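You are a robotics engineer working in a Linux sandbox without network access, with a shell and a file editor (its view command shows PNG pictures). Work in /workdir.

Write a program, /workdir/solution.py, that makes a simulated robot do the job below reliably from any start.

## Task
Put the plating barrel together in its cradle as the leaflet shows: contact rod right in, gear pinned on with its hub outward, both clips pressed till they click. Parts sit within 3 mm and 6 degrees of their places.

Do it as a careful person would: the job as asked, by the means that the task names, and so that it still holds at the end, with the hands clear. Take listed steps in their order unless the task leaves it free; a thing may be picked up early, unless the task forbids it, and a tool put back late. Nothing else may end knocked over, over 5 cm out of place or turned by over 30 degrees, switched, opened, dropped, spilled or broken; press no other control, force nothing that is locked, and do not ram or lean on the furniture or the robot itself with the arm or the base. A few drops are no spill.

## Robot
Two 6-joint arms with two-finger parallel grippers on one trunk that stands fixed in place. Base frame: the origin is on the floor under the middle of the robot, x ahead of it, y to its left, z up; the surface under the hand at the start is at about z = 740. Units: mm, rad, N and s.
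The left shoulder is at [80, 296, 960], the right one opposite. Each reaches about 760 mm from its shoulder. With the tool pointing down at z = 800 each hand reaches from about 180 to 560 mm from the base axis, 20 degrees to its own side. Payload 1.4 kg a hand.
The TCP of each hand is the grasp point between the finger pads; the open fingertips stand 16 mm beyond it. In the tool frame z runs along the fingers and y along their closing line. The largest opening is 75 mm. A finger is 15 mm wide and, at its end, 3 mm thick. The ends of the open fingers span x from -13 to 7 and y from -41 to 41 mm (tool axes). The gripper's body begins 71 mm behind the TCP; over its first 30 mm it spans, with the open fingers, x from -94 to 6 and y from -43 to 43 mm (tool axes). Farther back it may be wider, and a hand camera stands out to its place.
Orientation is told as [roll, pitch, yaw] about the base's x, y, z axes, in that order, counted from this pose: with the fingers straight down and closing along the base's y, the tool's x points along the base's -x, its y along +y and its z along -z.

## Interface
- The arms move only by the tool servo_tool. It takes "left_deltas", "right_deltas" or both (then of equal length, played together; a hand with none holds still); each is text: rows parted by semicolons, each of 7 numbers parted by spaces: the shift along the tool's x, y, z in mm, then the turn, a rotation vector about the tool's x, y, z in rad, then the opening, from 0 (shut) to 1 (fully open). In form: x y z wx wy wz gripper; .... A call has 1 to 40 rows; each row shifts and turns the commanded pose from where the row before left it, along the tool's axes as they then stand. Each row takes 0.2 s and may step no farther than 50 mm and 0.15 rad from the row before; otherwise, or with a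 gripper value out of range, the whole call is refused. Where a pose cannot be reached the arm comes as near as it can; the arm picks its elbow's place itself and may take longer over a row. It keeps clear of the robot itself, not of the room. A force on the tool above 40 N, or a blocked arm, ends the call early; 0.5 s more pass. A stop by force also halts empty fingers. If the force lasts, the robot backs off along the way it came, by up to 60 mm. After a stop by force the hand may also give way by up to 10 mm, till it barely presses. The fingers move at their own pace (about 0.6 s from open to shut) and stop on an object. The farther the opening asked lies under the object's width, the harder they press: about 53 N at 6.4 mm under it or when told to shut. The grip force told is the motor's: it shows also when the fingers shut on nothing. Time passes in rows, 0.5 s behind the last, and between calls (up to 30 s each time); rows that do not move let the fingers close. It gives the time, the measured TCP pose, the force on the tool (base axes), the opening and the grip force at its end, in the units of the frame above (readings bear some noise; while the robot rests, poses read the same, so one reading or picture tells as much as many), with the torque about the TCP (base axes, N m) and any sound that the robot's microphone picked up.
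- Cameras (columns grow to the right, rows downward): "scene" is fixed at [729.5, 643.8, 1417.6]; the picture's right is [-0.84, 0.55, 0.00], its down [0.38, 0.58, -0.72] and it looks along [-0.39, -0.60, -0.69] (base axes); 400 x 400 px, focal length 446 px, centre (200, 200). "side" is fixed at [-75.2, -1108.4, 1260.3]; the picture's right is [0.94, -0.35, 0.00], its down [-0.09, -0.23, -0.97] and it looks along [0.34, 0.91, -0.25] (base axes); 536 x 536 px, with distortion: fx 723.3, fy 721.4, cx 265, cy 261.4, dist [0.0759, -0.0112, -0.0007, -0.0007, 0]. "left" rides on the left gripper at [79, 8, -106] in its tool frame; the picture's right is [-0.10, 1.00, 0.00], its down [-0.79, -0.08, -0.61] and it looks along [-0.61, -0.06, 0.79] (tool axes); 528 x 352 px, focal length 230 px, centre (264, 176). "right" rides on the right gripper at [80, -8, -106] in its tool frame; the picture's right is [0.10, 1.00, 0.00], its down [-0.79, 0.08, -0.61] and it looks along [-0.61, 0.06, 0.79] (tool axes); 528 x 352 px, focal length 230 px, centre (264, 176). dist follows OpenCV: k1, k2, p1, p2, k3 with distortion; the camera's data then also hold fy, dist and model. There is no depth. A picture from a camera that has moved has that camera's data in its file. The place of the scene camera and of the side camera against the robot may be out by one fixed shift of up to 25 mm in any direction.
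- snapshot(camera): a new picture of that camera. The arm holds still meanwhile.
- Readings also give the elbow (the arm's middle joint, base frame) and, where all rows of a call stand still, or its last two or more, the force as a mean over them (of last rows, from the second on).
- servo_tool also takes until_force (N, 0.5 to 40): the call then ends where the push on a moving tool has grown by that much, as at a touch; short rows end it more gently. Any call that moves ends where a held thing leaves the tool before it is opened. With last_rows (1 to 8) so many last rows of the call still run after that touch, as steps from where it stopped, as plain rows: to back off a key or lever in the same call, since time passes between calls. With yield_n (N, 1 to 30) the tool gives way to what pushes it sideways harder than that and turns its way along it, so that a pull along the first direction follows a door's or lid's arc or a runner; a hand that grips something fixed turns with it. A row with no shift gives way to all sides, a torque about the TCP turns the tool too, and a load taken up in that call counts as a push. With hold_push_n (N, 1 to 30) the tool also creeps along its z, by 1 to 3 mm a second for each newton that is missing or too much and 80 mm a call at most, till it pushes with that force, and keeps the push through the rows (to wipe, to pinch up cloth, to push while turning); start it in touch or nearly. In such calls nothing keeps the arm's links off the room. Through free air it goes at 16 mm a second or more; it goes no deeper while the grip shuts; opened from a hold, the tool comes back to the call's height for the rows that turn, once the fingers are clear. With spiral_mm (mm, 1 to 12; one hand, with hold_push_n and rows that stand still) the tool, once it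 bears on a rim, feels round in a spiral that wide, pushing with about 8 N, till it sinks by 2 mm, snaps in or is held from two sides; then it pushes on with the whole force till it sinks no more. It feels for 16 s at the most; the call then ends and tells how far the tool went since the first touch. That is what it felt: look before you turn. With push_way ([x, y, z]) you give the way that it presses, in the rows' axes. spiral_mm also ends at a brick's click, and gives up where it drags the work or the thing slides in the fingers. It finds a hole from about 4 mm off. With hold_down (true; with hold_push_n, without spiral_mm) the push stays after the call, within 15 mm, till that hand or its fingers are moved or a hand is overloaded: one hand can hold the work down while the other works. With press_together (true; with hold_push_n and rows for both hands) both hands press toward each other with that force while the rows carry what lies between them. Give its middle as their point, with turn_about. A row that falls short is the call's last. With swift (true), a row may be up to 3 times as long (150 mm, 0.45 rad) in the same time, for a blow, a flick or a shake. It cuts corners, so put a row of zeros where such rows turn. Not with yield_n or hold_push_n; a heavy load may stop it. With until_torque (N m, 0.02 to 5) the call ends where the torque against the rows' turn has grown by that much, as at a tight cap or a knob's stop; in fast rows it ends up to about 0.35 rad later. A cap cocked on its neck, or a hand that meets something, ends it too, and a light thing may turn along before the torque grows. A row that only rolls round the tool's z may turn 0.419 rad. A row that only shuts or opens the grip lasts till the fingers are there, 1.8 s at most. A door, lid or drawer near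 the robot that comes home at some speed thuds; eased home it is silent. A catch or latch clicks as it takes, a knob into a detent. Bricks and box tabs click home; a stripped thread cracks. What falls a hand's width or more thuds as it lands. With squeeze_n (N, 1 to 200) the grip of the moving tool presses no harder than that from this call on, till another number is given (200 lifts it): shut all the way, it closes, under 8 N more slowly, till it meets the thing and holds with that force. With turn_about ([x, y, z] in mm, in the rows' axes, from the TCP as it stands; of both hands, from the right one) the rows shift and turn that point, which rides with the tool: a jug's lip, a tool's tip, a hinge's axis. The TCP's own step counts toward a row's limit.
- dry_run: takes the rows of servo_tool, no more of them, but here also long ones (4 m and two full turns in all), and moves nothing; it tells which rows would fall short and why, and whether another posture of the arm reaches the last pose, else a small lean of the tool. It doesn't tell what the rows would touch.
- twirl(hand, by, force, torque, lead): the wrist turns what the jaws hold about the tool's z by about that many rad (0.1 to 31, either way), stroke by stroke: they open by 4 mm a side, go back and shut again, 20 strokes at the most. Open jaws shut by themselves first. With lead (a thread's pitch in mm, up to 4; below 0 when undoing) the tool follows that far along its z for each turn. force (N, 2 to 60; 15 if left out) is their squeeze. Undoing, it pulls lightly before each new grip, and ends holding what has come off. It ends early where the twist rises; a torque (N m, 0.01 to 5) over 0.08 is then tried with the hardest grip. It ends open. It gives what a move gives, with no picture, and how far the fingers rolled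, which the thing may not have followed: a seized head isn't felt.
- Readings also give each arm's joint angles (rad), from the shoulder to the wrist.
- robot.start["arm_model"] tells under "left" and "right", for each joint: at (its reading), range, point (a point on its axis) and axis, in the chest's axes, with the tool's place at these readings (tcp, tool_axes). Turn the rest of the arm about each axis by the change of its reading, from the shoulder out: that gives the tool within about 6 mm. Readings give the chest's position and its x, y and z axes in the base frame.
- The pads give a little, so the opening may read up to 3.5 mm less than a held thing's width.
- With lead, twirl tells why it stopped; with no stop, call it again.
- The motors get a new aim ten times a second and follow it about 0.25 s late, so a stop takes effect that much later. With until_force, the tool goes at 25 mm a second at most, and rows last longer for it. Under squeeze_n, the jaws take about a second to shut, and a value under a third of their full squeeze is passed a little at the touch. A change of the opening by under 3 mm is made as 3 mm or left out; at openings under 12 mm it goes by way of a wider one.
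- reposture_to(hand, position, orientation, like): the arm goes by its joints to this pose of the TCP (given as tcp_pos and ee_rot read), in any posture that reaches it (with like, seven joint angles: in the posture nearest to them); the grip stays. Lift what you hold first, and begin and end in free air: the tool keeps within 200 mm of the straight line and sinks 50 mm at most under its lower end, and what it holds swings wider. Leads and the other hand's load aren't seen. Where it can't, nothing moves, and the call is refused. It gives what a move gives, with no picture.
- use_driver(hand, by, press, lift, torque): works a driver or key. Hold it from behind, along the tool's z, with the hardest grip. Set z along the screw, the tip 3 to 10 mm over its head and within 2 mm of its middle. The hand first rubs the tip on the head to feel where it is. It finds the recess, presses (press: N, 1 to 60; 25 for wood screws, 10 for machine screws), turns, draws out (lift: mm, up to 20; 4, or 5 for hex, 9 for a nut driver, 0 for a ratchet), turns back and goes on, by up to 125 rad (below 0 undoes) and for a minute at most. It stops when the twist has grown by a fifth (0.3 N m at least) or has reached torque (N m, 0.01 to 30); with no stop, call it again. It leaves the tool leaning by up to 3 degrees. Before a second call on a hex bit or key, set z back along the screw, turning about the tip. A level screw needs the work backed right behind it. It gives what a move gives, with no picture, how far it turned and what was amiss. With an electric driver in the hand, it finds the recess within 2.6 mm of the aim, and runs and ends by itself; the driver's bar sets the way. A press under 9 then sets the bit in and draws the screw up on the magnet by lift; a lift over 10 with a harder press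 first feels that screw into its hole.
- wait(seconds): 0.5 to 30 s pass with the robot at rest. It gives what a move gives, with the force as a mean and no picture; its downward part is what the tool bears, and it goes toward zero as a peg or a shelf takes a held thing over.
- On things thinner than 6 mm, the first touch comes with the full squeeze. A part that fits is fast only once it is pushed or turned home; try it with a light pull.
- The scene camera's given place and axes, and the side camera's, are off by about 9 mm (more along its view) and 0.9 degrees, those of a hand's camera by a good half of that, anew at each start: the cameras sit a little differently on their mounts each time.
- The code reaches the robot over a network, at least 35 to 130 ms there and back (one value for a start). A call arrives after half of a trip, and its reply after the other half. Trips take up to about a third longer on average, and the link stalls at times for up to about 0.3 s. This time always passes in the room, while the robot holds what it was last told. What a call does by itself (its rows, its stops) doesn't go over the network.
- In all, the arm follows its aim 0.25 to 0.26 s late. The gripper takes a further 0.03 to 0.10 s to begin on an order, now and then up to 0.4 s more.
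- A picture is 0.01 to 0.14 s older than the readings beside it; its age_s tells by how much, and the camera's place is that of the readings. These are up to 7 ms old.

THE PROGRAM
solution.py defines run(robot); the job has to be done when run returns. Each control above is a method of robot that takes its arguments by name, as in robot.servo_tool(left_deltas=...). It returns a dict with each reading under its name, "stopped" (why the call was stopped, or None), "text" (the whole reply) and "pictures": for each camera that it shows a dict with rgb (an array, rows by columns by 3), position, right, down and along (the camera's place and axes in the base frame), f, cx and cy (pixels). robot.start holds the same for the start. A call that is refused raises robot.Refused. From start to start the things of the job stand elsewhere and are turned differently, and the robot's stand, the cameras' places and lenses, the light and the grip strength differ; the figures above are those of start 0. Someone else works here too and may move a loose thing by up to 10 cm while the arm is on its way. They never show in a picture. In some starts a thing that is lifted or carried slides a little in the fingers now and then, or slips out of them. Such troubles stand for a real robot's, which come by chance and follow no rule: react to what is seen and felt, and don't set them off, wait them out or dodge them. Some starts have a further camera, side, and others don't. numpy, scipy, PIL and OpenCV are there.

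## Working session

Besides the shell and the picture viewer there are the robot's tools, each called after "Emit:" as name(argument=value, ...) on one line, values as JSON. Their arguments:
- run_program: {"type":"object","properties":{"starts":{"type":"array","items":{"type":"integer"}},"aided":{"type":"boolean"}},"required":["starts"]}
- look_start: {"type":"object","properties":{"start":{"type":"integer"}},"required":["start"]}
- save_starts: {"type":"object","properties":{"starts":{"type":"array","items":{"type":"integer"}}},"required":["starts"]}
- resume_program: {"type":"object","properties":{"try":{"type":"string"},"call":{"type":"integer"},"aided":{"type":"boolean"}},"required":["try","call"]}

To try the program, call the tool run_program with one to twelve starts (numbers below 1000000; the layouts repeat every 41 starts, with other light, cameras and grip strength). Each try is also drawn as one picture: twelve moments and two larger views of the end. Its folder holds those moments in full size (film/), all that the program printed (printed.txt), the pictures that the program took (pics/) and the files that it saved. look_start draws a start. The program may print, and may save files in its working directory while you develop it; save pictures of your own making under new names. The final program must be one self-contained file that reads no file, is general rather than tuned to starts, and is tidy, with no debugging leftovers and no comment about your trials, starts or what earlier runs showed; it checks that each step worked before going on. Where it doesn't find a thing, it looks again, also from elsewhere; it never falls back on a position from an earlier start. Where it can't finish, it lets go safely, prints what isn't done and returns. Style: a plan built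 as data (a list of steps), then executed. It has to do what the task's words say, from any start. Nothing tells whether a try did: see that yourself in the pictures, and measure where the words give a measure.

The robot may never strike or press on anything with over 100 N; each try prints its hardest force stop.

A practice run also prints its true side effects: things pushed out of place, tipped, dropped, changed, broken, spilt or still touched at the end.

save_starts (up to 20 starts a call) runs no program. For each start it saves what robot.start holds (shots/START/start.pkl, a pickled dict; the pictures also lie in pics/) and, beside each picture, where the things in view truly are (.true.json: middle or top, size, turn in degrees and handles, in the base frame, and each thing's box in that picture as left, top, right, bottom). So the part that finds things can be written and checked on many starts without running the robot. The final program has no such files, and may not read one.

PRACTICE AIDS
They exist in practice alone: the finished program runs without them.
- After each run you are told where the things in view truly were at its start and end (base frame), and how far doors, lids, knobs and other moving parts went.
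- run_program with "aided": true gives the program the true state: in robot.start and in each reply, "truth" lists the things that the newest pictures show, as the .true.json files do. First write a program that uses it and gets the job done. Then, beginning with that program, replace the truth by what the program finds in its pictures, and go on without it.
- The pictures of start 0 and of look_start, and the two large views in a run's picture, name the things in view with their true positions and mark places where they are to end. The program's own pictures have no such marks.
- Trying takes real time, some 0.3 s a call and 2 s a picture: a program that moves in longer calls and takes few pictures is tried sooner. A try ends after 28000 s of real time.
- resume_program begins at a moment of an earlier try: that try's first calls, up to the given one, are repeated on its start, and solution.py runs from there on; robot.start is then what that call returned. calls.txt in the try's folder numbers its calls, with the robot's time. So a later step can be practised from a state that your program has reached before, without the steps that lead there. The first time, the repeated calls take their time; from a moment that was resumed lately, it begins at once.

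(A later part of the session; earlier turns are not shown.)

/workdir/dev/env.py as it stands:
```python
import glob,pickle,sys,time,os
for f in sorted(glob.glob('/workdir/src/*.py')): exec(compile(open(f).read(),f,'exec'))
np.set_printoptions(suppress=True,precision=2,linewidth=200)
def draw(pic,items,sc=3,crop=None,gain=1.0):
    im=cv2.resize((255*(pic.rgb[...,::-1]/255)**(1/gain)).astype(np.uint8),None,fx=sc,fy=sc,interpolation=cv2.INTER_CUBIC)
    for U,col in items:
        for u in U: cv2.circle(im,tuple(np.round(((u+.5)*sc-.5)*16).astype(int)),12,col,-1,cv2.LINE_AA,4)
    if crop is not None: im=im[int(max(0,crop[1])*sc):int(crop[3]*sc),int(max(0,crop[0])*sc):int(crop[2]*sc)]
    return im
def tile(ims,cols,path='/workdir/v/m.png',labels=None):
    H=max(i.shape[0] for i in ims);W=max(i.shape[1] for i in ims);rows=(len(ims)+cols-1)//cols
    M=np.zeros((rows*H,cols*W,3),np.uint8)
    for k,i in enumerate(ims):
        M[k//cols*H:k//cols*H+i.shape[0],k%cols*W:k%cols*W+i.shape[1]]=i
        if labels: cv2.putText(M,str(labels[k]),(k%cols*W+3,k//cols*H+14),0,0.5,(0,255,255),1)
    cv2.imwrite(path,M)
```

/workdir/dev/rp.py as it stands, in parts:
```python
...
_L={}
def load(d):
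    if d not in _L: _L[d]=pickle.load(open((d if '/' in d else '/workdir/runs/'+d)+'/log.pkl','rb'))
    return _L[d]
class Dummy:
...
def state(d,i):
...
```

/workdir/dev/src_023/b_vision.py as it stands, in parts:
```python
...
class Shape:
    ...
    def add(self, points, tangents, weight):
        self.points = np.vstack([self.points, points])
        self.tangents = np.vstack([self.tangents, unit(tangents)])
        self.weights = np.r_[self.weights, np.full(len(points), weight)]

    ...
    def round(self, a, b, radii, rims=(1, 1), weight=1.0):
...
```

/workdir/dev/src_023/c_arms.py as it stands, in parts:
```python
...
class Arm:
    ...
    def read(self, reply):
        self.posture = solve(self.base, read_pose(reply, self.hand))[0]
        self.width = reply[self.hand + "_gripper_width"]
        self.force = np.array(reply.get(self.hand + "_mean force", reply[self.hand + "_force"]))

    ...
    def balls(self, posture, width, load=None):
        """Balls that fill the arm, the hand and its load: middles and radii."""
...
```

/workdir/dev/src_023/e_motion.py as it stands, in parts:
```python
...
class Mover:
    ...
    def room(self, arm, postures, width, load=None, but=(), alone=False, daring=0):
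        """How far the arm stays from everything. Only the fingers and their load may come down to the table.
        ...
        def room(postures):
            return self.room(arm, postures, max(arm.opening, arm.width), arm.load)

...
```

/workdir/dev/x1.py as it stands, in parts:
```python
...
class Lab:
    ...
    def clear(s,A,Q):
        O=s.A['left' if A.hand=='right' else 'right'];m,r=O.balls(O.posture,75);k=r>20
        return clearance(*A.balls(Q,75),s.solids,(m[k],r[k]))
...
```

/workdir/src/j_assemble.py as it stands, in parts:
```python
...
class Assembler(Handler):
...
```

View /workdir/runs/023_start58/film.png

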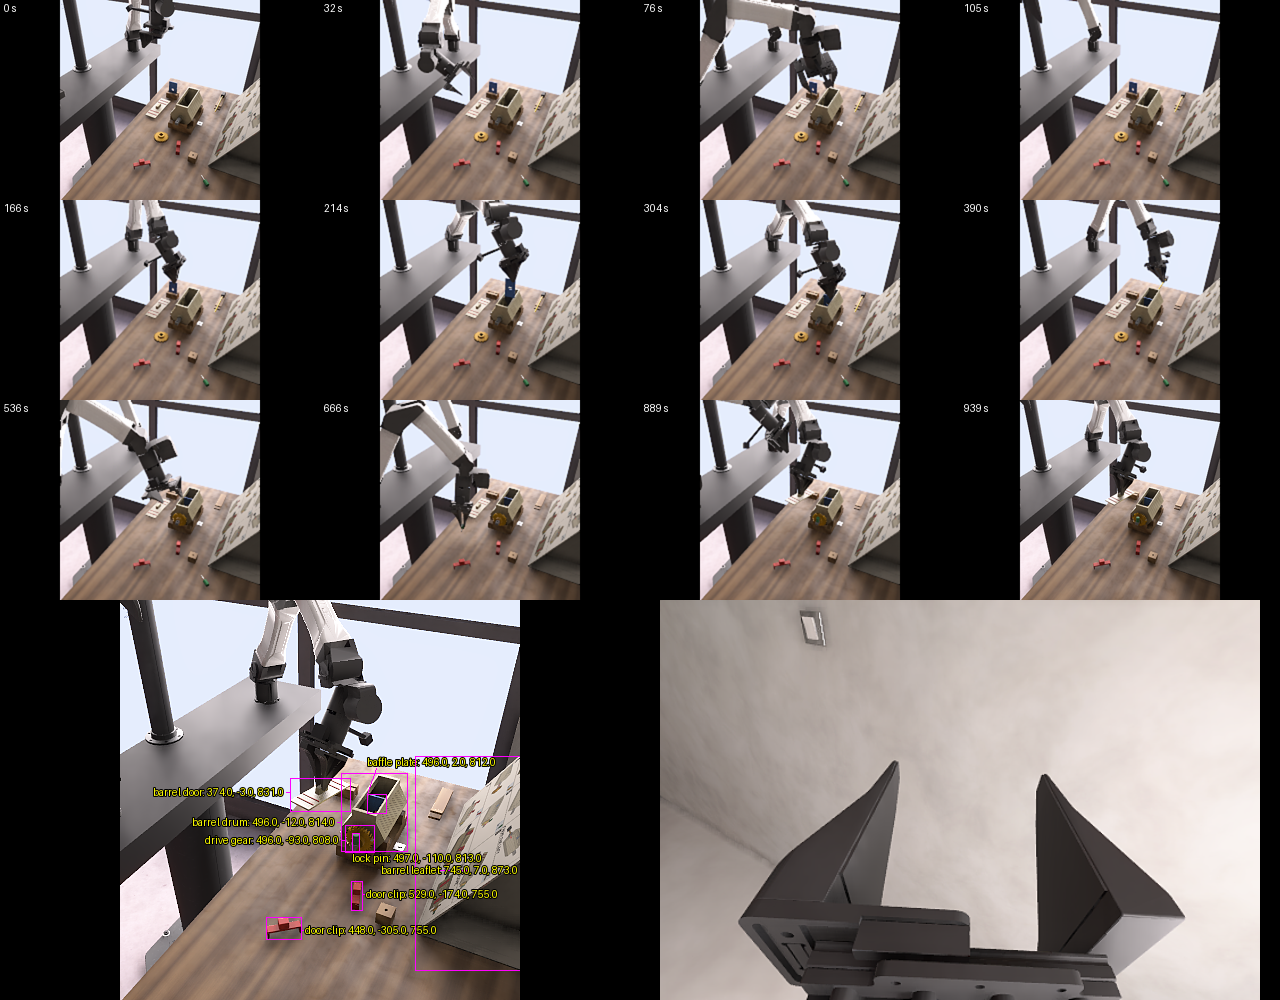

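```bash
cd /workdir; export OMP_NUM_THREADS=1; cat > /tmp/a.py <<'EOF'
exec(open('/workdir/dev/rp.py').read())
L=load('023_start58');print(L['log'][399][2]['text'][500:900])
A,g=state('023_start58',397)
def near(A,r,zero=False):
    for a in A.arms.values():
        a.read(r)
        if zero: a.errors=0*a.errors
    (p,rp),(q,rq)=[a.balls(a.posture,a.width) for a in A.arms.values()]
    D=np.linalg.norm(p[:,None]-q,axis=2)-rp[:,None]-rq;i,j=np.unravel_index(D.argmin(),D.shape);return D.min().round(1),i,rp[i],j,rq[j]
for z in (0,1):
  for i in (399,402,404,406,408,412): print(i,near(A,L['log'][i][2],z),A.room(A.arms['left'],A.arms['left'].posture[None],11,but=['table','drum']).round(1))
# how near did the arms get in other runs without complaint
out=[]
for d in glob.glob('/workdir/runs/02[03]*/log.pkl'):
    L=load(d[:-8]);A=Assembler(Dummy(L['start']))
    for k,(n,kw,r) in enumerate(L['log']):
        if n=='servo_tool':
            x=near(A,r)
            if x[0]<70 or 'out of reach' in r['text']: out.append((x,d[14:25],k,'out of reach' in r['text']))
    _L.clear()
seen=set()
for o in sorted(out):
    key=(o[1],round(o[0][0]/3))
    if key not in seen: print(o)
    seen.add(key)
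EOF
python /tmp/a.py; grep -l "out of reach" runs/*/printed.txt
```

```text
angles: [1.148, 0.101, 0.0, 1.761, 0.716, 2.011, 0.021]
right_elbow: [78.9, -258.1, 1223.0]
right hand out of reach, approached as far as the arm can: row 11 (row 11: the arm would meet the other arm; short by 11.0 mm and 0.035 rad)
right joints allow a turn about the tool's z of: [2.094, 0.0]
chest position: [0.1, -0.1, 959.9]
chest axes: [[1.0, 0.0, 0.0], [0.0, 1.0, 0.0], [0.0, 0.0, 1.0]]
399 (np.float64(36.4), np.int64(3), np.float64(55.0), np.int64(28), np.float64(6.6)) [32.7]
402 (np.float64(33.6), np.int64(3), np.float64(55.0), np.int64(28), np.float64(6.6)) [36.8]
404 (np.float64(15.2), np.int64(8), np.float64(48.0), np.int64(205), np.float64(6.0)) [11.]
406 (np.float64(15.2), np.int64(8), np.float64(48.0), np.int64(205), np.float64(6.0)) [11.1]
408 (np.float64(15.1), np.int64(8), np.float64(48.0), np.int64(205), np.float64(6.0)) [11.3]
412 (np.float64(15.1), np.int64(8), np.float64(48.0), np.int64(205), np.float64(6.0)) [11.2]
399 (np.float64(36.1), np.int64(5), np.float64(48.0), np.int64(11), np.float64(46.0)) [36.1]
402 (np.float64(34.4), np.int64(5), np.float64(48.0), np.int64(11), np.float64(46.0)) [34.4]
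404 (np.float64(4.1), np.int64(8), np.float64(48.0), np.int64(24), np.float64(6.6)) [-12.8]
406 (np.float64(3.9), np.int64(8), np.float64(48.0), np.int64(24), np.float64(6.6)) [-13.]
408 (np.float64(3.8), np.int64(8), np.float64(48.0), np.int64(24), np.float64(6.6)) [-12.8]
412 (np.float64(3.8), np.int64(8), np.float64(48.0), np.int64(24), np.float64(6.6)) [-12.9]
((np.float64(3.7), np.int64(8), np.float64(48.0), np.int64(24), np.float64(6.6)), '023_start58', 410, True)
((np.float64(10.1), np.int64(129), np.float64(0.0), np.int64(113), np.float64(5.0)), '023_start41', 236, False)
((np.float64(13.8), np.int64(205), np.float64(6.0), np.int64(11), np.float64(46.0)), '020_start20', 701, False)
((np.float64(15.0), np.int64(28), np.float64(6.6), np.int64(163), np.float64(1.5)), '020_start28', 317, False)
((np.float64(17.0), np.int64(41), np.float64(20.0), np.int64(115), np.float64(6.0)), '023_start54', 67, False)
((np.float64(18.7), np.int64(24), np.float64(6.6), np.int64(162), np.float64(1.5)), '023_start57', 267, False)
((np.float64(18.8), np.int64(25), np.float64(6.6), np.int64(113), np.float64(5.0)), '023_start56', 275, False)
((np.float64(19.2), np.int64(195), np.float64(6.0), np.int64(59), np.float64(0.5)), '023_start61', 365, False)
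((np.float64(20.9), np.int64(24), np.float64(6.6), np.int64(83), np.float64(1.5)), '020_start22', 394, False)
((np.float64(21.7), np.int64(12), np.float64(19.0), np.int64(205), np.float64(6.0)), '023_start54', 64, False)
((np.float64(21.8), np.int64(15), np.float64(19.0), np.int64(205), np.float64(6.0)), '023_start57', 66, False)
((np.float64(22.7), np.int64(30), np.float64(6.6), np.int64(205), np.float64(6.0)), '023_start56', 67, False)
((np.float64(22.9), np.int64(197), np.float64(6.0), np.int64(57), np.float64(0.0)), '023_start54', 313, False)
((np.float64(24.0), np.int64(185), np.float64(5.0), np.int64(35), np.float64(6.6)), '023_start52', 58, False)
((np.float64(24.2), np.int64(2), np.float64(55.0), np.int64(11), np.float64(46.0)), '020_start28', 314, False)
((np.float64(25.4), np.int64(11), np.float64(46.0), np.int64(6), np.float64(48.0)), '020_start22', 262, False)
((np.float64(27.0), np.int64(28), np.float64(6.6), np.int64(137), np.float64(0.0)), '020_start28', 316, False)
((np.float64(27.0), np.int64(31), np.float64(6.6), np.int64(26), np.float64(6.6)), '023_start61', 56, False)
((np.float64(28.2), np.int64(24), np.float64(6.6), np.int64(187), np.float64(5.0)), '023_start52', 306, False)
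((np.float64(28.9), np.int64(18), np.float64(19.0), np.int64(204), np.float64(6.0)), '020_start20', 60, False)
((np.float64(28.9), np.int64(31), np.float64(6.6), np.int64(124), np.float64(6.0)), '023_start58', 63, False)
((np.float64(29.4), np.int64(24), np.float64(6.6), np.int64(183), np.float64(3.5)), '023_start52', 304, False)
((np.float64(29.5), np.int64(185), np.float64(5.0), np.int64(35), np.float64(6.6)), '023_start59', 60, False)
((np.float64(29.6), np.int64(127), np.float64(0.0), np.int64(182), np.float64(3.5)), '020_start28', 193, False)
((np.float64(30.1), np.int64(37), np.float64(36.0), np.int64(125), np.float64(6.0)), '023_start61', 466, False)
((np.float64(30.5), np.int64(125), np.float64(6.0), np.int64(28), np.float64(6.6)), '023_start45', 60, False)
((np.float64(31.1), np.int64(25), np.float64(6.6), np.int64(205), np.float64(6.0)), '020_start22', 430, False)
((np.float64(31.7), np.int64(187), np.float64(5.0), np.int64(28), np.float64(6.6)), '020_start20', 608, False)
((np.float64(31.8), np.int64(41), np.float64(20.0), np.int64(42), np.float64(20.0)), '023_start57', 69, False)
((np.float64(32.1), np.int64(15), np.float64(19.0), np.int64(113), np.float64(5.0)), '023_start61', 468, False)
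((np.float64(32.3), np.int64(205), np.float64(6.0), np.int64(42), np.float64(20.0)), '023_start45', 58, False)
((np.float64(32.6), np.int64(195), np.float64(6.0), np.int64(57), np.float64(0.0)), '020_start25', 273, False)
((np.float64(32.7), np.int64(25), np.float64(6.6), np.int64(205), np.float64(6.0)), '020_start22', 429, False)
((np.float64(32.9), np.int64(34), np.float64(6.6), np.int64(51), np.float64(0.0)), '023_start41', 348, False)
((np.float64(34.4), np.int64(5), np.float64(48.0), np.int64(11), np.float64(46.0)), '023_start58', 402, True)
((np.float64(34.5), np.int64(31), np.float64(6.6), np.int64(124), np.float64(6.0)), '023_start41', 59, False)
((np.float64(35.3), np.int64(18), np.float64(19.0), np.int64(125), np.float64(6.0)), '020_start20', 58, False)
((np.float64(35.5), np.int64(5), np.float64(48.0), np.int64(11), np.float64(46.0)), '023_start58', 401, False)
((np.float64(35.5), np.int64(18), np.float64(19.0), np.int64(93), np.float64(2.5)), '023_start59', 246, False)
((np.float64(35.5), np.int64(172), np.float64(2.5), np.int64(14), np.float64(19.0)), '023_start45', 309, False)
((np.float64(36.1), np.int64(131), np.float64(0.0), np.int64(173), np.float64(2.5)), '020_start28', 191, False)
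((np.float64(36.4), np.int64(11), np.float64(46.0), np.int64(205), np.float64(6.0)), '023_start61', 361, False)
((np.float64(37.6), np.int64(192), np.float64(5.0), np.int64(29), np.float64(6.6)), '023_start52', 391, False)
((np.float64(37.8), np.int64(41), np.float64(20.0), np.int64(47), np.float64(0.0)), '023_start61', 129, False)
((np.float64(38.1), np.int64(18), np.float64(19.0), np.int64(205), np.float64(6.0)), '020_start22', 147, False)
((np.float64(38.1), np.int64(103), np.float64(3.5), np.int64(125), np.float64(6.0)), '023_start45', 391, False)
((np.float64(38.6), np.int64(24), np.float64(6.6), np.int64(95), np.float64(3.5)), '020_start20', 128, False)
((np.float64(38.9), np.int64(30), np.float64(6.6), np.int64(105), np.float64(5.0)), '023_start58', 66, False)
((np.float64(39.0), np.int64(24), np.float64(6.6), np.int64(47), np.float64(0.0)), '020_start25', 112, False)
((np.float64(39.5), np.int64(41), np.float64(20.0), np.int64(115), np.float64(6.0)), '023_start41', 62, False)
((np.float64(39.7), np.int64(15), np.float64(19.0), np.int64(193), np.float64(5.0)), '023_start59', 248, False)
((np.float64(39.8), np.int64(24), np.float64(6.6), np.int64(59), np.float64(0.5)), '020_start28', 119, False)
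((np.float64(40.6), np.int64(127), np.float64(0.0), np.int64(124), np.float64(6.0)), '023_start54', 203, False)
((np.float64(40.7), np.int64(51), np.float64(0.0), np.int64(82), np.float64(1.5)), '023_start45', 392, False)
((np.float64(41.3), np.int64(15), np.float64(19.0), np.int64(93), np.float64(2.5)), '020_start22', 392, False)
((np.float64(44.5), np.int64(204), np.float64(6.0), np.int64(20), np.float64(19.0)), '023_start52', 55, False)
((np.float64(44.6), np.int64(24), np.float64(6.6), np.int64(204), np.float64(6.0)), '023_start56', 277, False)
((np.float64(44.7), np.int64(131), np.float64(0.0), np.int64(30), np.float64(6.6)), '023_start45', 268, False)
((np.float64(45.4), np.int64(18), np.float64(19.0), np.int64(125), np.float64(6.0)), '020_start22', 62, False)
((np.float64(46.4), np.int64(42), np.float64(20.0), np.int64(95), np.float64(3.5)), '023_start61', 123, False)
((np.float64(46.7), np.int64(6), np.float64(48.0), np.int64(11), np.float64(46.0)), '023_start41', 388, False)
((np.float64(46.8), np.int64(6), np.float64(48.0), np.int64(11), np.float64(46.0)), '023_start54', 350, False)
((np.float64(46.8), np.int64(25), np.float64(6.6), np.int64(204), np.float64(6.0)), '023_start57', 265, False)
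((np.float64(47.4), np.int64(11), np.float64(46.0), np.int64(26), np.float64(6.6)), '023_start61', 363, False)
((np.float64(47.7), np.int64(141), np.float64(0.5), np.int64(34), np.float64(6.6)), '020_start25', 62, False)
((np.float64(49.2), np.int64(107), np.float64(5.0), np.int64(28), np.float64(6.6)), '023_start59', 337, False)
((np.float64(49.7), np.int64(30), np.float64(6.6), np.int64(95), np.float64(3.5)), '020_start22', 64, False)
((np.float64(50.0), np.int64(42), np.float64(20.0), np.int64(126), np.float64(0.0)), '023_start61', 125, False)
((np.float64(50.3), np.int64(205), np.float64(6.0), np.int64(20), np.float64(19.0)), '023_start59', 57, False)
((np.float64(50.8), np.int64(41), np.float64(20.0), np.int64(42), np.float64(20.0)), '023_start56', 70, False)
((np.float64(51.3), np.int64(11), np.float64(46.0), np.int64(7), np.float64(48.0)), '023_start45', 389, False)
((np.float64(52.7), np.int64(195), np.float64(6.0), np.int64(51), np.float64(0.0)), '020_start25', 275, False)
((np.float64(53.6), np.int64(204), np.float64(6.0), np.int64(20), np.float64(19.0)), '023_start45', 62, False)
((np.float64(54.6), np.int64(153), np.float64(1.0), np.int64(20), np.float64(19.0)), '023_start59', 335, False)
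((np.float64(55.5), np.int64(28), np.float64(6.6), np.int64(131), np.float64(0.0)), '020_start28', 122, False)
((np.float64(56.0), np.int64(11), np.float64(46.0), np.int64(26), np.float64(6.6)), '023_start54', 311, False)
((np.float64(57.5), np.int64(12), np.float64(19.0), np.int64(204), np.float64(6.0)), '020_start28', 59, False)
((np.float64(58.2), np.int64(24), np.float64(6.6), np.int64(51), np.float64(0.0)), '023_start56', 124, False)
((np.float64(58.9), np.int64(24), np.float64(6.6), np.int64(47), np.float64(0.0)), '023_start41', 130, False)
((np.float64(61.7), np.int64(127), np.float64(0.0), np.int64(113), np.float64(5.0)), '020_start20', 610, False)
((np.float64(61.8), np.int64(28), np.float64(6.6), np.int64(105), np.float64(5.0)), '023_start58', 157, False)
((np.float64(62.2), np.int64(0), np.float64(55.0), np.int64(11), np.float64(46.0)), '023_start57', 26, False)
((np.float64(63.2), np.int64(13), np.float64(19.0), np.int64(47), np.float64(0.0)), '020_start28', 118, False)
((np.float64(63.6), np.int64(24), np.float64(6.6), np.int64(145), np.float64(0.5)), '023_start54', 128, False)
((np.float64(63.9), np.int64(11), np.float64(46.0), np.int64(0), np.float64(55.0)), '023_start45', 9, False)
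((np.float64(65.7), np.int64(24), np.float64(6.6), np.int64(103), np.float64(3.5)), '023_start52', 130, False)
((np.float64(67.3), np.int64(7), np.float64(48.0), np.int64(125), np.float64(6.0)), '023_start59', 245, False)
((np.float64(67.6), np.int64(25), np.float64(6.6), np.int64(205), np.float64(6.0)), '023_start52', 132, False)
runs/008_start0/printed.txt
runs/023_start58/printed.txt
```

```bash
cd /workdir; for s in 58 41 52; do echo == $s; sed -n '/STEP 0/,/STEP 1/p' runs/023_start$s/trace.txt | cut -c1-260 | tail -n +3; done
```

```text
== 58
 48  156s choose left direct merit 2.0 width 4 lean 36 spot cpu 27
 50  164s  pregrasp q 0.51 [-7.5 -0.8 0.1][-0.3 -0.0 -1.0] [ 2.3 -4.6  0.8]
 57  172s  lower 0.1 miss [-0.4 -0.1 -0.1] F [-1 -1 2]
 58  173s  grip 0 -> 3.1
 62  182s   move 102:103.5[0.0 -1.4]F1 x2 aside [0.0 0.0 0.0] trim [2.9 -1.6 2.5]
 63  182s  drum 0.44/235  mouth [-0.4 -1.4 1.4] [-0.2 -0.2 -0.0]
 63  182s  measured False ERR [6.8 -0.0 6.6]
 65  188s  drum 0.58/149  mouth [-1.0 0.3 0.3] [-0.0 0.1 0.3]
 68  207s  drum 0.51/231  mouth [0.0 1.1 -0.1] [0.2 -0.1 0.3]
 69  212s  watch 0.65/105[-0.1 -0.9 0.4] 0.79/92[-0.9 -0.3 0.4] tip [-3.9 -0.1 -7.5] turn [-0.3 -3.4 -0.2] ERR [0.4 0.1 0.0]
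 71  215s   move 94:93.6[0.3 0.3]F2 x2 aside [0.0 0.0 0.0] trim [-1.0 -0.3 1.7]
 74  218s  advance False 92:92.8[0.0 0.5]F5 89:92.3[0.9 -0.3]F4 87:91.7[2.8 -1.6]F7
 77  227s  rub False x3 91.7 -> 92.2 F6 [4.7 -2.9]
 79  230s   move 98:100.6[-0.3 -0.6]F-3 x2 aside [1.5 0.0 0.0] trim [-1.6 0.1 1.7]
 87  238s  advance False 95:99.4[-0.3 -0.8]F1 93:93.3[-4.0 2.5]F2 90:91.5[-2.6 1.3]F2 88:89.7[-2.9 1.0]F-1 85:87.1[-1.7 1.2]F3 83:80.5[-0.5 0.4]F2 80:80.0[0.1 -0.2]F5 78:79.0[0.5 0.2]F7
 90  247s  rub False x3 79.0 -> 79.4 F6 [1.7 -0.5]
 92  249s   move 85:84.9[0.9 -0.2]F-1 x2 aside [2.9 0.0 0.0] trim [4.2 -2.8 1.9]
 96  254s  advance False 82:82.1[-0.1 0.1]F1 80:80.2[-0.8 -0.0]F1 77:79.4[-0.1 -0.5]F7 75:78.7[-0.0 -0.6]F7
 99  263s  rub False x3 78.7 -> 78.6 F9 [0.6 -1.1]
101  265s   move 85:81.7[-0.6 -0.0]F2 x2 aside [0.1 0.0 0.0] trim [2.6 -1.3 1.9]
105  269s  advance False 82:80.6[-0.6 0.1]F2 80:79.9[0.8 -0.1]F5 77:79.2[0.8 0.1]F7 75:78.7[1.2 0.3]F7
108  278s  rub False x3 78.7 -> 78.5 F7 [1.8 -0.5]
110  281s   move 85:84.1[-0.2 -0.4]F1 x2 aside [1.5 2.4 0.0] trim [2.2 0.4 1.8]
114  285s  advance False 82:82.4[-0.3 -1.0]F1 80:79.9[-0.4 -1.1]F-0 77:79.4[-0.0 -1.2]F7 75:78.6[-0.2 -0.9]F6
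116  291s  rub True x2 78.6 -> 76.6 F-2 [-0.1 -1.0]
127  303s  advance True 72:76.0[-0.3 -1.0]F1 70:73.3[-0.2 -1.1]F1 67:70.8[-0.2 -0.9]F2 59:63.8[0.2 -0.5]F1 51:55.3[-0.0 -0.3]F1 43:47.3[-0.4 -0.4]F4 35:40.0[-0.6 -0.3]F4 27:32.0[-0.8 -0.3]F3 19:23.0[-0.4 -0.1]F2 16:20.2[-0.4 -0.6]F3 14:18.4[-0.5 -0.4]F3
128  303s  drum 0.46/304  mouth [0.0 0.5 1.5] [-0.1 -1.3 -0.0]
128  303s  in line True [0.6 0.4 61.0]
130  306s  grip 23 -> 23.0
134  322s  drum 0.63/216  mouth [1.0 0.7 1.4] [-0.0 -0.2 0.1]
134  322s inspect True q 0.49 [0.3 -0.3 1.4] [-0.1 0.5 0.3] [([1.0, 0.0, 4.0], -5.0, 90)]
134  322s STEP 1 contact rod right in
== 41
 44  145s choose left direct merit 2.2 width 4 lean 24 spot cpu 27
 46  154s  pregrasp q 0.49 [-0.5 -1.1 -0.0][0.9 -0.1 -1.1] [0.8 2.2 0.6]
 53  161s  lower 0.9 miss [-0.1 -0.4 -0.9] F [-0 -0 2]
 54  162s  grip 0 -> 3.1
 58  170s   move 102:103.0[-0.1 -0.3]F-2 x2 aside [0.0 0.0 0.0] trim [2.2 -0.0 0.9]
 59  170s  drum 0.54/256  mouth [1.3 2.1 0.4] [-0.0 -0.2 0.2]
 59  170s  measured False ERR [0.0 -0.4 1.1]
 61  176s  drum 0.61/139  mouth [-0.1 0.3 -0.2] [-0.0 0.2 0.3]
 64  195s  drum 0.41/232  mouth [-0.2 1.0 -1.6] [0.0 0.1 0.3]
 65  202s  watch 0.57/99[-0.2 -0.9 0.3] 0.64/89[-1.0 -0.1 0.2] tip [1.0 0.8 -0.5] turn [-0.1 -0.4 -0.0] ERR [0.7 -0.5 -0.4]
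 68  205s   move 94:96.4[0.5 -0.5]F0 x3 aside [0.0 0.0 0.0] trim [2.7 1.2 0.7]
 73  210s  advance False 92:93.0[-0.1 1.0]F1 89:92.5[0.6 -0.8]F1 87:88.7[-0.5 0.0]F1 84:88.1[1.7 -0.9]F2 82:87.3[4.3 -0.7]F8
 74  213s  rub False x1 87.3 -> 87.2 F2 [4.8 -1.7]
 76  215s   move 93:95.0[1.0 0.0]F-1 x2 aside [1.5 0.0 0.0] trim [-0.3 1.4 0.7]
 81  220s  advance False 90:92.5[-1.0 1.2]F1 88:90.7[-1.9 0.7]F1 85:88.3[-0.6 0.0]F2 83:87.5[0.6 0.2]F4 80:87.2[2.6 -0.1]F11
 83  226s  rub False x2 87.2 -> 86.7 F4 [6.0 -1.5]
 85  228s   move 93:91.9[1.5 0.1]F2 x2 aside [-1.5 0.0 0.0] trim [-0.1 0.1 0.7]
 88  231s  advance False 90:89.6[-0.2 0.8]F1 88:88.6[-1.0 0.8]F5 85:88.0[-0.9 0.9]F7
 89  234s  rub True x1 88.0 -> 84.8 F-2 [0.9 -1.0]
105  250s  advance True 83:84.6[0.9 -1.1]F0 80:82.3[-0.3 -1.6]F2 78:80.3[-0.3 -0.8]F1 75:77.0[-0.5 -1.4]F1 73:75.0[0.3 -0.9]F1 70:71.9[0.0 -1.6]F2 68:70.2[-0.1 -2.2]F1 60:61.8[-0.2 -2.2]F1 .. 20:22.4[0.0 -1.2]F1 12:14.5[0.0 -0.7]F1 4:6.6[-0.3 -1.6]F2 1:3.6[-0.
108  253s  push True f4:1.7[-0.2 -1.4][-5 2 -0] f6:-1.0[-0.9 -0.8][-0 1 1] -1:-0.7[-0.5 -0.9]F5
109  253s  drum 0.55/302  mouth [-0.7 0.9 -0.2] [0.1 -0.0 0.2]
109  253s  in line True [-0.2 0.7 44.2]
111  256s  grip 23 -> 22.9
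114  264s  drum 0.63/160  mouth [-0.3 0.1 -0.0] [-0.2 -0.1 -0.1]
114  264s inspect True q 0.48 [-1.1 -0.4 -1.0] [0.4 0.3 -1.1] [([-1.0, 0.0, 4.0], -84.0, 90)]
114  264s STEP 1 contact rod right in
== 52
 39  105s choose right direct merit 2.2 width 4 lean 24 spot cpu 24
 42  123s  pregrasp q 0.51 [0.2 0.5 -0.0][-0.6 -0.0 -0.2] [-0.4 -1.   0.5]
 49  131s  lower -0.5 miss [-1.0 -1.6 0.5] F [-3 -5 0]
 50  132s  grip 0 -> 3.0
 54  141s   move 102:103.0[0.5 1.7]F1 x2 aside [0.0 0.0 0.0] trim [2.1 0.8 2.4]
 55  141s  drum 0.55/260  mouth [0.5 -0.4 0.8] [-0.0 -0.3 -0.1]
 55  141s  measured False ERR [1.3 -0.3 -0.3]
 57  148s  drum 0.63/165  mouth [-0.8 -0.6 0.3] [-0.0 -0.2 -0.2]
 60  162s  drum 0.61/181  mouth [-1.1 -1.7 -0.7] [-0.2 0.1 -0.4]
 61  167s  watch 0.86/99[0.0 1.0 0.3] 0.77/83[-0.7 0.2 0.7] tip [-0.8 -0.1 0.1] turn [0.0 -0.0 0.0] ERR [0.6 -0.4 -0.2]
 66  172s   move 94:93.3[-0.5 -0.9]F1 x5 aside [0.0 0.0 0.0] trim [1.5 0.7 2.4]
 76  183s  advance False 92:91.0[-0.5 -2.0]F0 89:89.2[-1.4 -0.7]F2 87:88.2[-0.4 1.0]F1 84:83.8[0.1 -0.8]F0 82:82.4[0.9 -0.5]F1 79:80.4[1.2 0.1]F2 77:78.0[1.1 -0.0]F1 74:75.8[1.1 0.1]F1 72:75.4[1.2 0.3]F5 69:74.3[2.4 0.6]F7
 77  186s  rub True x1 74.3 -> 69.7 F-2 [0.8 0.6]
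 86  195s  advance True 61:64.3[1.5 -0.0]F1 53:57.0[1.7 -0.7]F1 45:49.5[1.3 -0.5]F2 37:41.8[0.9 0.3]F2 29:33.3[1.7 -0.7]F2 21:24.7[1.5 -0.3]F1 13:16.0[1.8 -0.6]F2 5:9.0[1.2 0.3]F2 0:2.8[1.8 -0.6]F1
 89  198s  push True f4:0.5[0.8 -1.2][3 3 1] f6:-0.8[1.2 -1.4][0 -1 2] -1:0.1[1.3 0.1]F-0
 90  198s  drum 0.52/303  mouth [1.5 -1.4 0.9] [0.1 -0.0 -0.1]
 90  198s  in line True [0.3 0.3 43.3]
 92  201s  grip 10 -> 9.9
 96  216s  drum 0.59/172  mouth [0.1 -1.0 0.1] [-0.3 -0.0 -0.4]
 96  216s inspect True q 0.28 [-2.4 -0.3 3.7] [-0.2 -0.0 0.2] [([1.0, 0.0, 4.0], 95.0, 90)]
 96  216s press
 98  222s  drum 0.54/296  mouth [0.8 0.2 -0.6] [-0.1 -0.3 -0.2]
 98  222s  measured False 
102  227s   move 10:11.2[2.4 -1.8]F-2 x4 aside [0.0 0.0 0.0] trim [2.1 0.4 3.0]
104  229s  advance True 2:3.2[-0.0 1.4]F1 -1:0.5[0.5 0.6]F2
107  232s  push True f4:0.2[0.5 0.1][1 -1 1] f6:-0.5[-0.1 -0.4][3 -2 5] -0:0.3[0.2 -0.3]F2
111  246s  drum 0.50/183  mouth [-0.2 0.8 0.4] [0.0 0.0 0.1]
111  246s inspect True q 0.46 [-2.0 0.3 -0.8] [-0.6 0.1 -0.1] [([1.0, 0.0, 4.0], -100.0, 90)]
111  246s STEP 1 contact rod right in
```

```bash
cd /workdir; echo == 61; sed -n '/STEP 1/,/STEP 2/p' runs/023_start61/trace.txt | cut -c1-250 | head -12;  sed -n '/STEP 3/,/STEP 4/p' runs/023_start61/trace.txt | cut -c1-250; sed -n '/STEP 5/,/STEP 6/p' runs/023_start61/trace.txt | cut -c1-250 | tail -9; echo == 45;  sed -n '/STEP 3/,/STEP 4/p' runs/023_start45/trace.txt | cut -c1-250 | head -22
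```

```text
== 61
 89  213s STEP 1 contact rod right in
 92  227s locate contact rod 0.37 [99 172 -53] [-3.6  0.2 -0. ]
 92  227s choose left direct merit 0.7 width 6 lean 21 spot cpu 31
 94  231s  pregrasp q 0.33 [2.1 2.8 0.6][0.4 0.0 -0.7] [-2.2  3.1  0.2]
101  239s  lower -0.4 miss [1.7 -0.4 0.4] F [-3 0 -1]
102  240s  grip 0 -> 0.0
103  241s  grip 17 -> 17.0
103  241s TROUBLE Trouble('the fingers missed the contact rod')
107  247s locate contact rod 0.39 [108 174 -53] [-1.   2.2 -0.1]
107  247s choose left direct merit -0.4 width 6 lean 5 spot cpu 34
110  262s  pregrasp q 0.55 [-0.9 -1.9 -0.2][-0.1 -0.1 0.4] [-1.5  0.2 -0.2]
117  270s  lower 0.5 miss [-0.3 0.0 -0.5] F [1 1 2]
223  429s STEP 3 pin through the shaft
225  432s locate pin 0.41 [44 -117 -62] [ 3.3 -1.5  0.3]
225  432s choose right detour merit -2.3 width 7 lean 48 spot cpu 47
228  446s  pregrasp q 0.34 [-0.3 -4.9 -3.5][-3.9 0.0 -0.0] [5.  4.4 0.6]
235  454s  lower -0.5 miss [-1.0 0.4 0.5] F [-9 -2 2]
236  455s  grip 0 -> 1.9
239  461s  held 0.00 tip [0.0 0.0 0.0] turn [0.0 0.0 0.0] w 1.9 DOUBT
249  471s  lower 1.4 miss [0.0 1.6 -1.4] F [0 0 2]
251  474s  grip 22 -> 21.8
254  482s locate pin 0.46 [-44 -305 -62] [ 2.9 -0.6  0.5]
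254  482s choose right direct merit 0.8 width 13 lean 24 spot cpu 50
256  489s  pregrasp q 0.46 [-0.0 -1.8 -1.2][-0.2 -0.1 0.0] [4.2 1.1 0.5]
263  497s  lower -0.8 miss [1.1 -0.6 0.8] F [-5 -1 1]
264  498s  grip 0 -> 11.3
267  508s   move 35:35.6[0.4 -0.2]F2 x1 aside [0.0 0.0 0.0] trim [0.0 0.0 0.0]
268  508s  held 0.40 tip [0.2 -0.1 0.1] turn [0.0 -0.0 0.1] w 11.3 
268  508s  drum 0.55/222  mouth [3.0 1.8 1.6] [0.1 -0.1 0.2]
268  508s  measured True ERR [-0.7 1.1 -1.5]
271  512s   move 29:27.3[-0.6 -0.2]F0 x3 aside [0.0 0.0 0.0] trim [-0.5 0.6 -0.1]
272  512s  drum 0.54/199  mouth [3.5 2.3 2.2] [0.1 -0.2 0.3]
277  517s   move 28:32.6[2.8 0.5]F-1 x5 aside [0.0 0.0 0.0] trim [2.4 -0.7 2.3]
284  525s  advance None 25:30.6[2.6 0.6]F2 23:26.2[0.0 -0.6]F2 20:25.8[-0.5 -0.1]F0 18:24.8[1.6 0.4]F1 15:22.5[1.0 1.3]F3 13:19.2[1.5 0.9]F2 10:16.2[-0.1 -0.8]F1
284  525s TROUBLE Trouble('the right arm cannot reach there')
286  528s put away
288  536s  held 0.65 tip [-0.1 0.0 -0.2] turn [0.1 -0.2 0.2] w 11.3 
298  547s  lower 1.9 miss [-0.8 0.0 -1.9] F [-3 -0 4]
300  549s  grip 31 -> 31.3
303  556s locate pin 0.45 [-43 -301 -60] [1.9 0.4 2.3]
303  556s choose right direct merit 0.9 width 13 lean 24 spot cpu 53
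305  562s  pregrasp q 0.43 [0.1 -0.6 1.9][0.9 -0.1 0.0] [0.  1.  2.2]
312  570s  lower -1.6 miss [0.2 0.1 1.6] F [-5 -1 2]
313  571s  grip 0 -> 11.5
317  583s   move 35:35.2[0.4 0.3]F2 x2 aside [0.0 0.0 0.0] trim [-0.4 0.0 -0.5]
318  583s  held 0.34 tip [0.8 -0.0 0.8] turn [0.1 0.2 0.1] w 11.5 
318  583s  drum 0.56/216  mouth [1.1 2.0 1.8] [0.1 -0.1 -0.3]
318  583s  measured True ERR [0.4 -1.8 2.2]
321  587s   move 29:28.1[-1.2 0.2]F-1 x3 aside [0.0 0.0 0.0] trim [-1.4 -0.6 -0.4]
322  587s  drum 0.55/210  mouth [1.6 2.1 2.9] [0.0 -0.4 -0.4]
326  591s   move 28:30.0[0.4 0.4]F0 x4 aside [0.0 0.0 0.0] trim [0.9 -1.3 -0.5]
335  600s  advance True 25:29.6[0.7 0.5]F2 23:27.4[0.4 0.4]F0 20:24.8[-0.0 1.0]F2 18:22.3[0.1 0.6]F4 15:21.4[0.5 -0.4]F3 13:17.7[-0.7 -0.9]F2 10:13.7[-0.8 -1.2]F2 2:4.6[-0.2 -1.8]F3 -0:2.8[1.0 -1.6]F2
338  604s  push True f4:1.4[0.1 -1.5][5 0 0] f6:-0.0[1.1 -2.9][-6 1 6] -0:4.1[1.2 -1.0]F-0
340  606s  grip 32 -> 31.5
343  615s  drum 0.59/170  mouth [2.7 -0.1 0.3] [0.4 0.0 0.7]
343  615s inspect True q 0.44 [-0.2 -0.1 0.6] [0.2 -0.5 0.0] [([1.0, -110.0, 5.0], -137.0, 0)]
343  615s STEP 4 door onto the collar
420  807s   move 18:16.8[0.3 0.2]F-0 x2 aside [-1.6 0.0 0.0] trim [-1.9 -0.4 -0.5]
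427  814s  advance True 16:13.2[-2.1 -1.0]F-0 13:14.5[-0.9 0.2]F1 11:13.6[-0.5 0.0]F1 8:9.1[-1.0 -0.3]F2 6:7.5[-0.7 -0.9]F3 3:5.3[-1.9 -0.2]F2 1:3.0[-1.5 -0.6]F2
428  814s  held 0.52 tip [-0.1 -0.1 -0.0] turn [-0.0 0.0 -0.0] w 12.8 
428  814s  drum 0.48/73 ribs 0.5 mouth [2.0 1.1 0.9] [0.1 0.0 0.2]
428  814s  measured True ERR [-3.4 -0.5 0.2]
434  821s  advance True 2:1.7[-0.4 -0.3]F3
440  828s  push True 4:2.2[-0.0 -0.9]F-1 f4:0.3[-0.5 -1.1][-8 -5 5] f6:-1.2[0.1 -2.5][-7 -4 7] f9:-2.0[-0.1 -2.2][-9 -4 11] f12:-3.1[-0.5 -2.7][-6 -1 15] f14:-4.8[-0.9 -3.0][-10 -5 17]* -5:-0.7[0.9 -2.6]F6
442  830s  grip 33 -> 32.8
443  832s STEP 6 clip at the rod's end
== 45
202  412s STEP 3 pin through the shaft
204  416s locate pin 0.35 [193 -270 -61] [ 2.  -4.   0.5]
204  416s choose right detour merit 0.9 width 41 lean 30 spot cpu 47
206  427s  pregrasp q 0.38 [-0.1 -4.9 4.0][-3.8 0.1 0.0] [4.9 1.8 0.6]
213  435s  lower -0.2 miss [-0.7 -0.7 0.2] F [2 -1 1]
214  437s  grip 0 -> 40.7
218  449s  held 0.52 tip [-0.1 -0.5 0.1] turn [-0.0 -0.0 0.2] w 40.7 
228  460s  lower 0.3 miss [1.2 0.0 -0.3] F [0 0 1]
230  462s  grip 61 -> 60.7
235  480s locate pin 0.39 [-84 174 -62] [-1.5 -1.2  0.5]
235  480s choose right direct merit 1.7 width 13 lean 36 spot cpu 51
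239  501s  pregrasp q 0.46 [-0.0 -1.5 -0.5][-1.0 -0.1 0.0] [-0.5  0.   0.5]
245  508s  lower 7.7 miss [0.4 -0.7 -7.7] F [0 -0 2]
245  508s TROUBLE Trouble('the fingers met something above the pin')
250  525s locate pin 0.50 [-85 174 -61] [-2.3 -1.1  0.5]
250  525s choose right direct merit 1.3 width 13 lean 36 spot cpu 56
254  548s  pregrasp q 0.51 [-0.1 -0.9 -2.1][-0.0 0.1 0.0] [-0.  -0.9  0.6]
261  556s  lower 1.0 miss [0.7 0.1 -1.0] F [1 3 1]
262  557s  grip 0 -> 11.4
267  574s   move 35:35.9[0.0 0.9]F2 x2 aside [0.0 0.0 0.0] trim [-0.3 -1.8 -1.8]
268  574s  held 0.45 tip [-10.4 0.4 -7.7] turn [-0.2 -14.6 -0.1] w 11.4 DOUBT
268  574s  drum 0.57/195  mouth [2.3 -1.3 -0.3] [-0.2 0.1 -0.3]
```

```bash
cd /workdir; export OMP_NUM_THREADS=1; grep -n "\.rgb\|\.linear\|\.chroma\|\.maps\|tinted(\|\.cast\|clearance(" src/*.py dev/env.py dev/x4.py | cut -c1-200
```

```text
src/b_vision.py:145:        self.rgb = data["rgb"].astype(np.float32)
src/b_vision.py:146:        self.linear = cv2.GaussianBlur((self.rgb / 255 + 0.05) ** self.GAMMA, (0, 0), 0.6)
src/b_vision.py:147:        red, green, blue = np.log(cv2.GaussianBlur(self.rgb, (0, 0), 0.7) + 8).transpose(2, 0, 1)
src/b_vision.py:148:        self.chroma = np.dstack([red - green, green - blue])
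src/b_vision.py:149:        self.maps = {}
src/b_vision.py:151:    def tinted(self, tint, cast):
src/b_vision.py:153:        if tint not in self.maps:
src/b_vision.py:154:            warm, sun = (self.chroma - cast).transpose(2, 0, 1)
src/b_vision.py:155:            self.maps[tint] = TINTS[tint](warm, sun)
src/b_vision.py:156:        return self.maps[tint]
src/b_vision.py:164:        if spread not in self.maps:
src/b_vision.py:165:            smooth = cv2.GaussianBlur(self.rgb, (0, 0), 0.85)
src/b_vision.py:176:            self.maps[spread] = (255 * np.array(maps)).round().astype(np.uint8)
src/b_vision.py:177:        return self.maps[spread]
src/b_vision.py:192:        light = sum(cv2.remap(self.linear, (lines + k * beside).astype(np.float32), None, cv2.INTER_LINEAR,
src/c_arms.py:52:        self.cast = np.array([0.03, 0.15])
src/c_arms.py:112:def clearance(middles, radii, obstacles, enough=60.0):
src/c_arms.py:116:        return np.concatenate([clearance(*piece, obstacles, enough) for piece in zip(*pieces)])
src/d_things.py:58:            free[some] = clearance(put(grips[some], balls[:, :3]), balls[:, 3], near, 1.0) > 0.1
src/e_motion.py:57:        least = clearance(middles, radii - np.minimum(daring, 0.6 * radii), self.obstacles(but))
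src/f_sight.py:58:    def tinted(self, kind, marks):
src/f_sight.py:61:        return np.concatenate([self.picture.at(self.picture.tinted(tint, self.arm.cast), pixels)
src/f_sight.py:68:        return self.tinted(kind, marks)[seen].sum() / max(1, seen.sum()), seen.mean()
src/f_sight.py:94:        rows, columns = np.nonzero(self.picture.tinted(kind.tints[0], self.arm.cast)[::2, ::2])
src/f_sight.py:134:                paint = self.tinted(kind, put(back @ pose, kind.marks) + moves).mean(1)
src/g_look.py:162:                light = sight.picture.at(sight.picture.rgb, pixels).max(1)
src/g_look.py:163:                samples.append(sight.picture.at(sight.picture.chroma, pixels)[(light > np.median(light)) & (light < 245)])
src/g_look.py:164:        arm.cast = np.median(np.vstack(samples), 0)
src/g_look.py:233:        unseen[clearance(spots[:, None], 0, [(*self.fixtures[name], 0) for name in ("drum", "leaflet")]) < 8] = 0
src/h_plan.py:76:        free = clearance(balls, 2.0, self.obstacles([thing])) > 18
src/i_handle.py:56:        good = clearance(put(starts, fingers[:, :3]), fingers[:, 3], [(thing.kind.shape, was, 0)], 5.0) > 0
src/j_assemble.py:79:            return sight.picture.at(sight.picture.chroma[..., 0], sight.picture.project(points)).clip(max=0.7) @ weights
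dev/env.py:5:    im=cv2.resize((255*(pic.rgb[...,::-1]/255)**(1/gain)).astype(np.uint8),None,fx=sc,fy=sc,interpolation=cv2.INTER_CUBIC)
dev/x4.py:20:        s.robot.note(tag='snap',pic=g.n,hand=arm.hand,posture=g.posture,width=g.width,errors=arm.errors,mount=arm.mount,cast=arm.cast,drum=s.drum,held=arm.held if arm.thing else None,
dev/x4.py:29:        super().survey();_log(s,'survey cpu %.0f'%(_tm.process_time()-_T0),'drum',_v(s.drum[:3,3]),'leaflet',s.fixtures['leaflet'][0] is LEAFLET,_v((inv(s.drum)@s.fixtures['leaflet'][1])[
```

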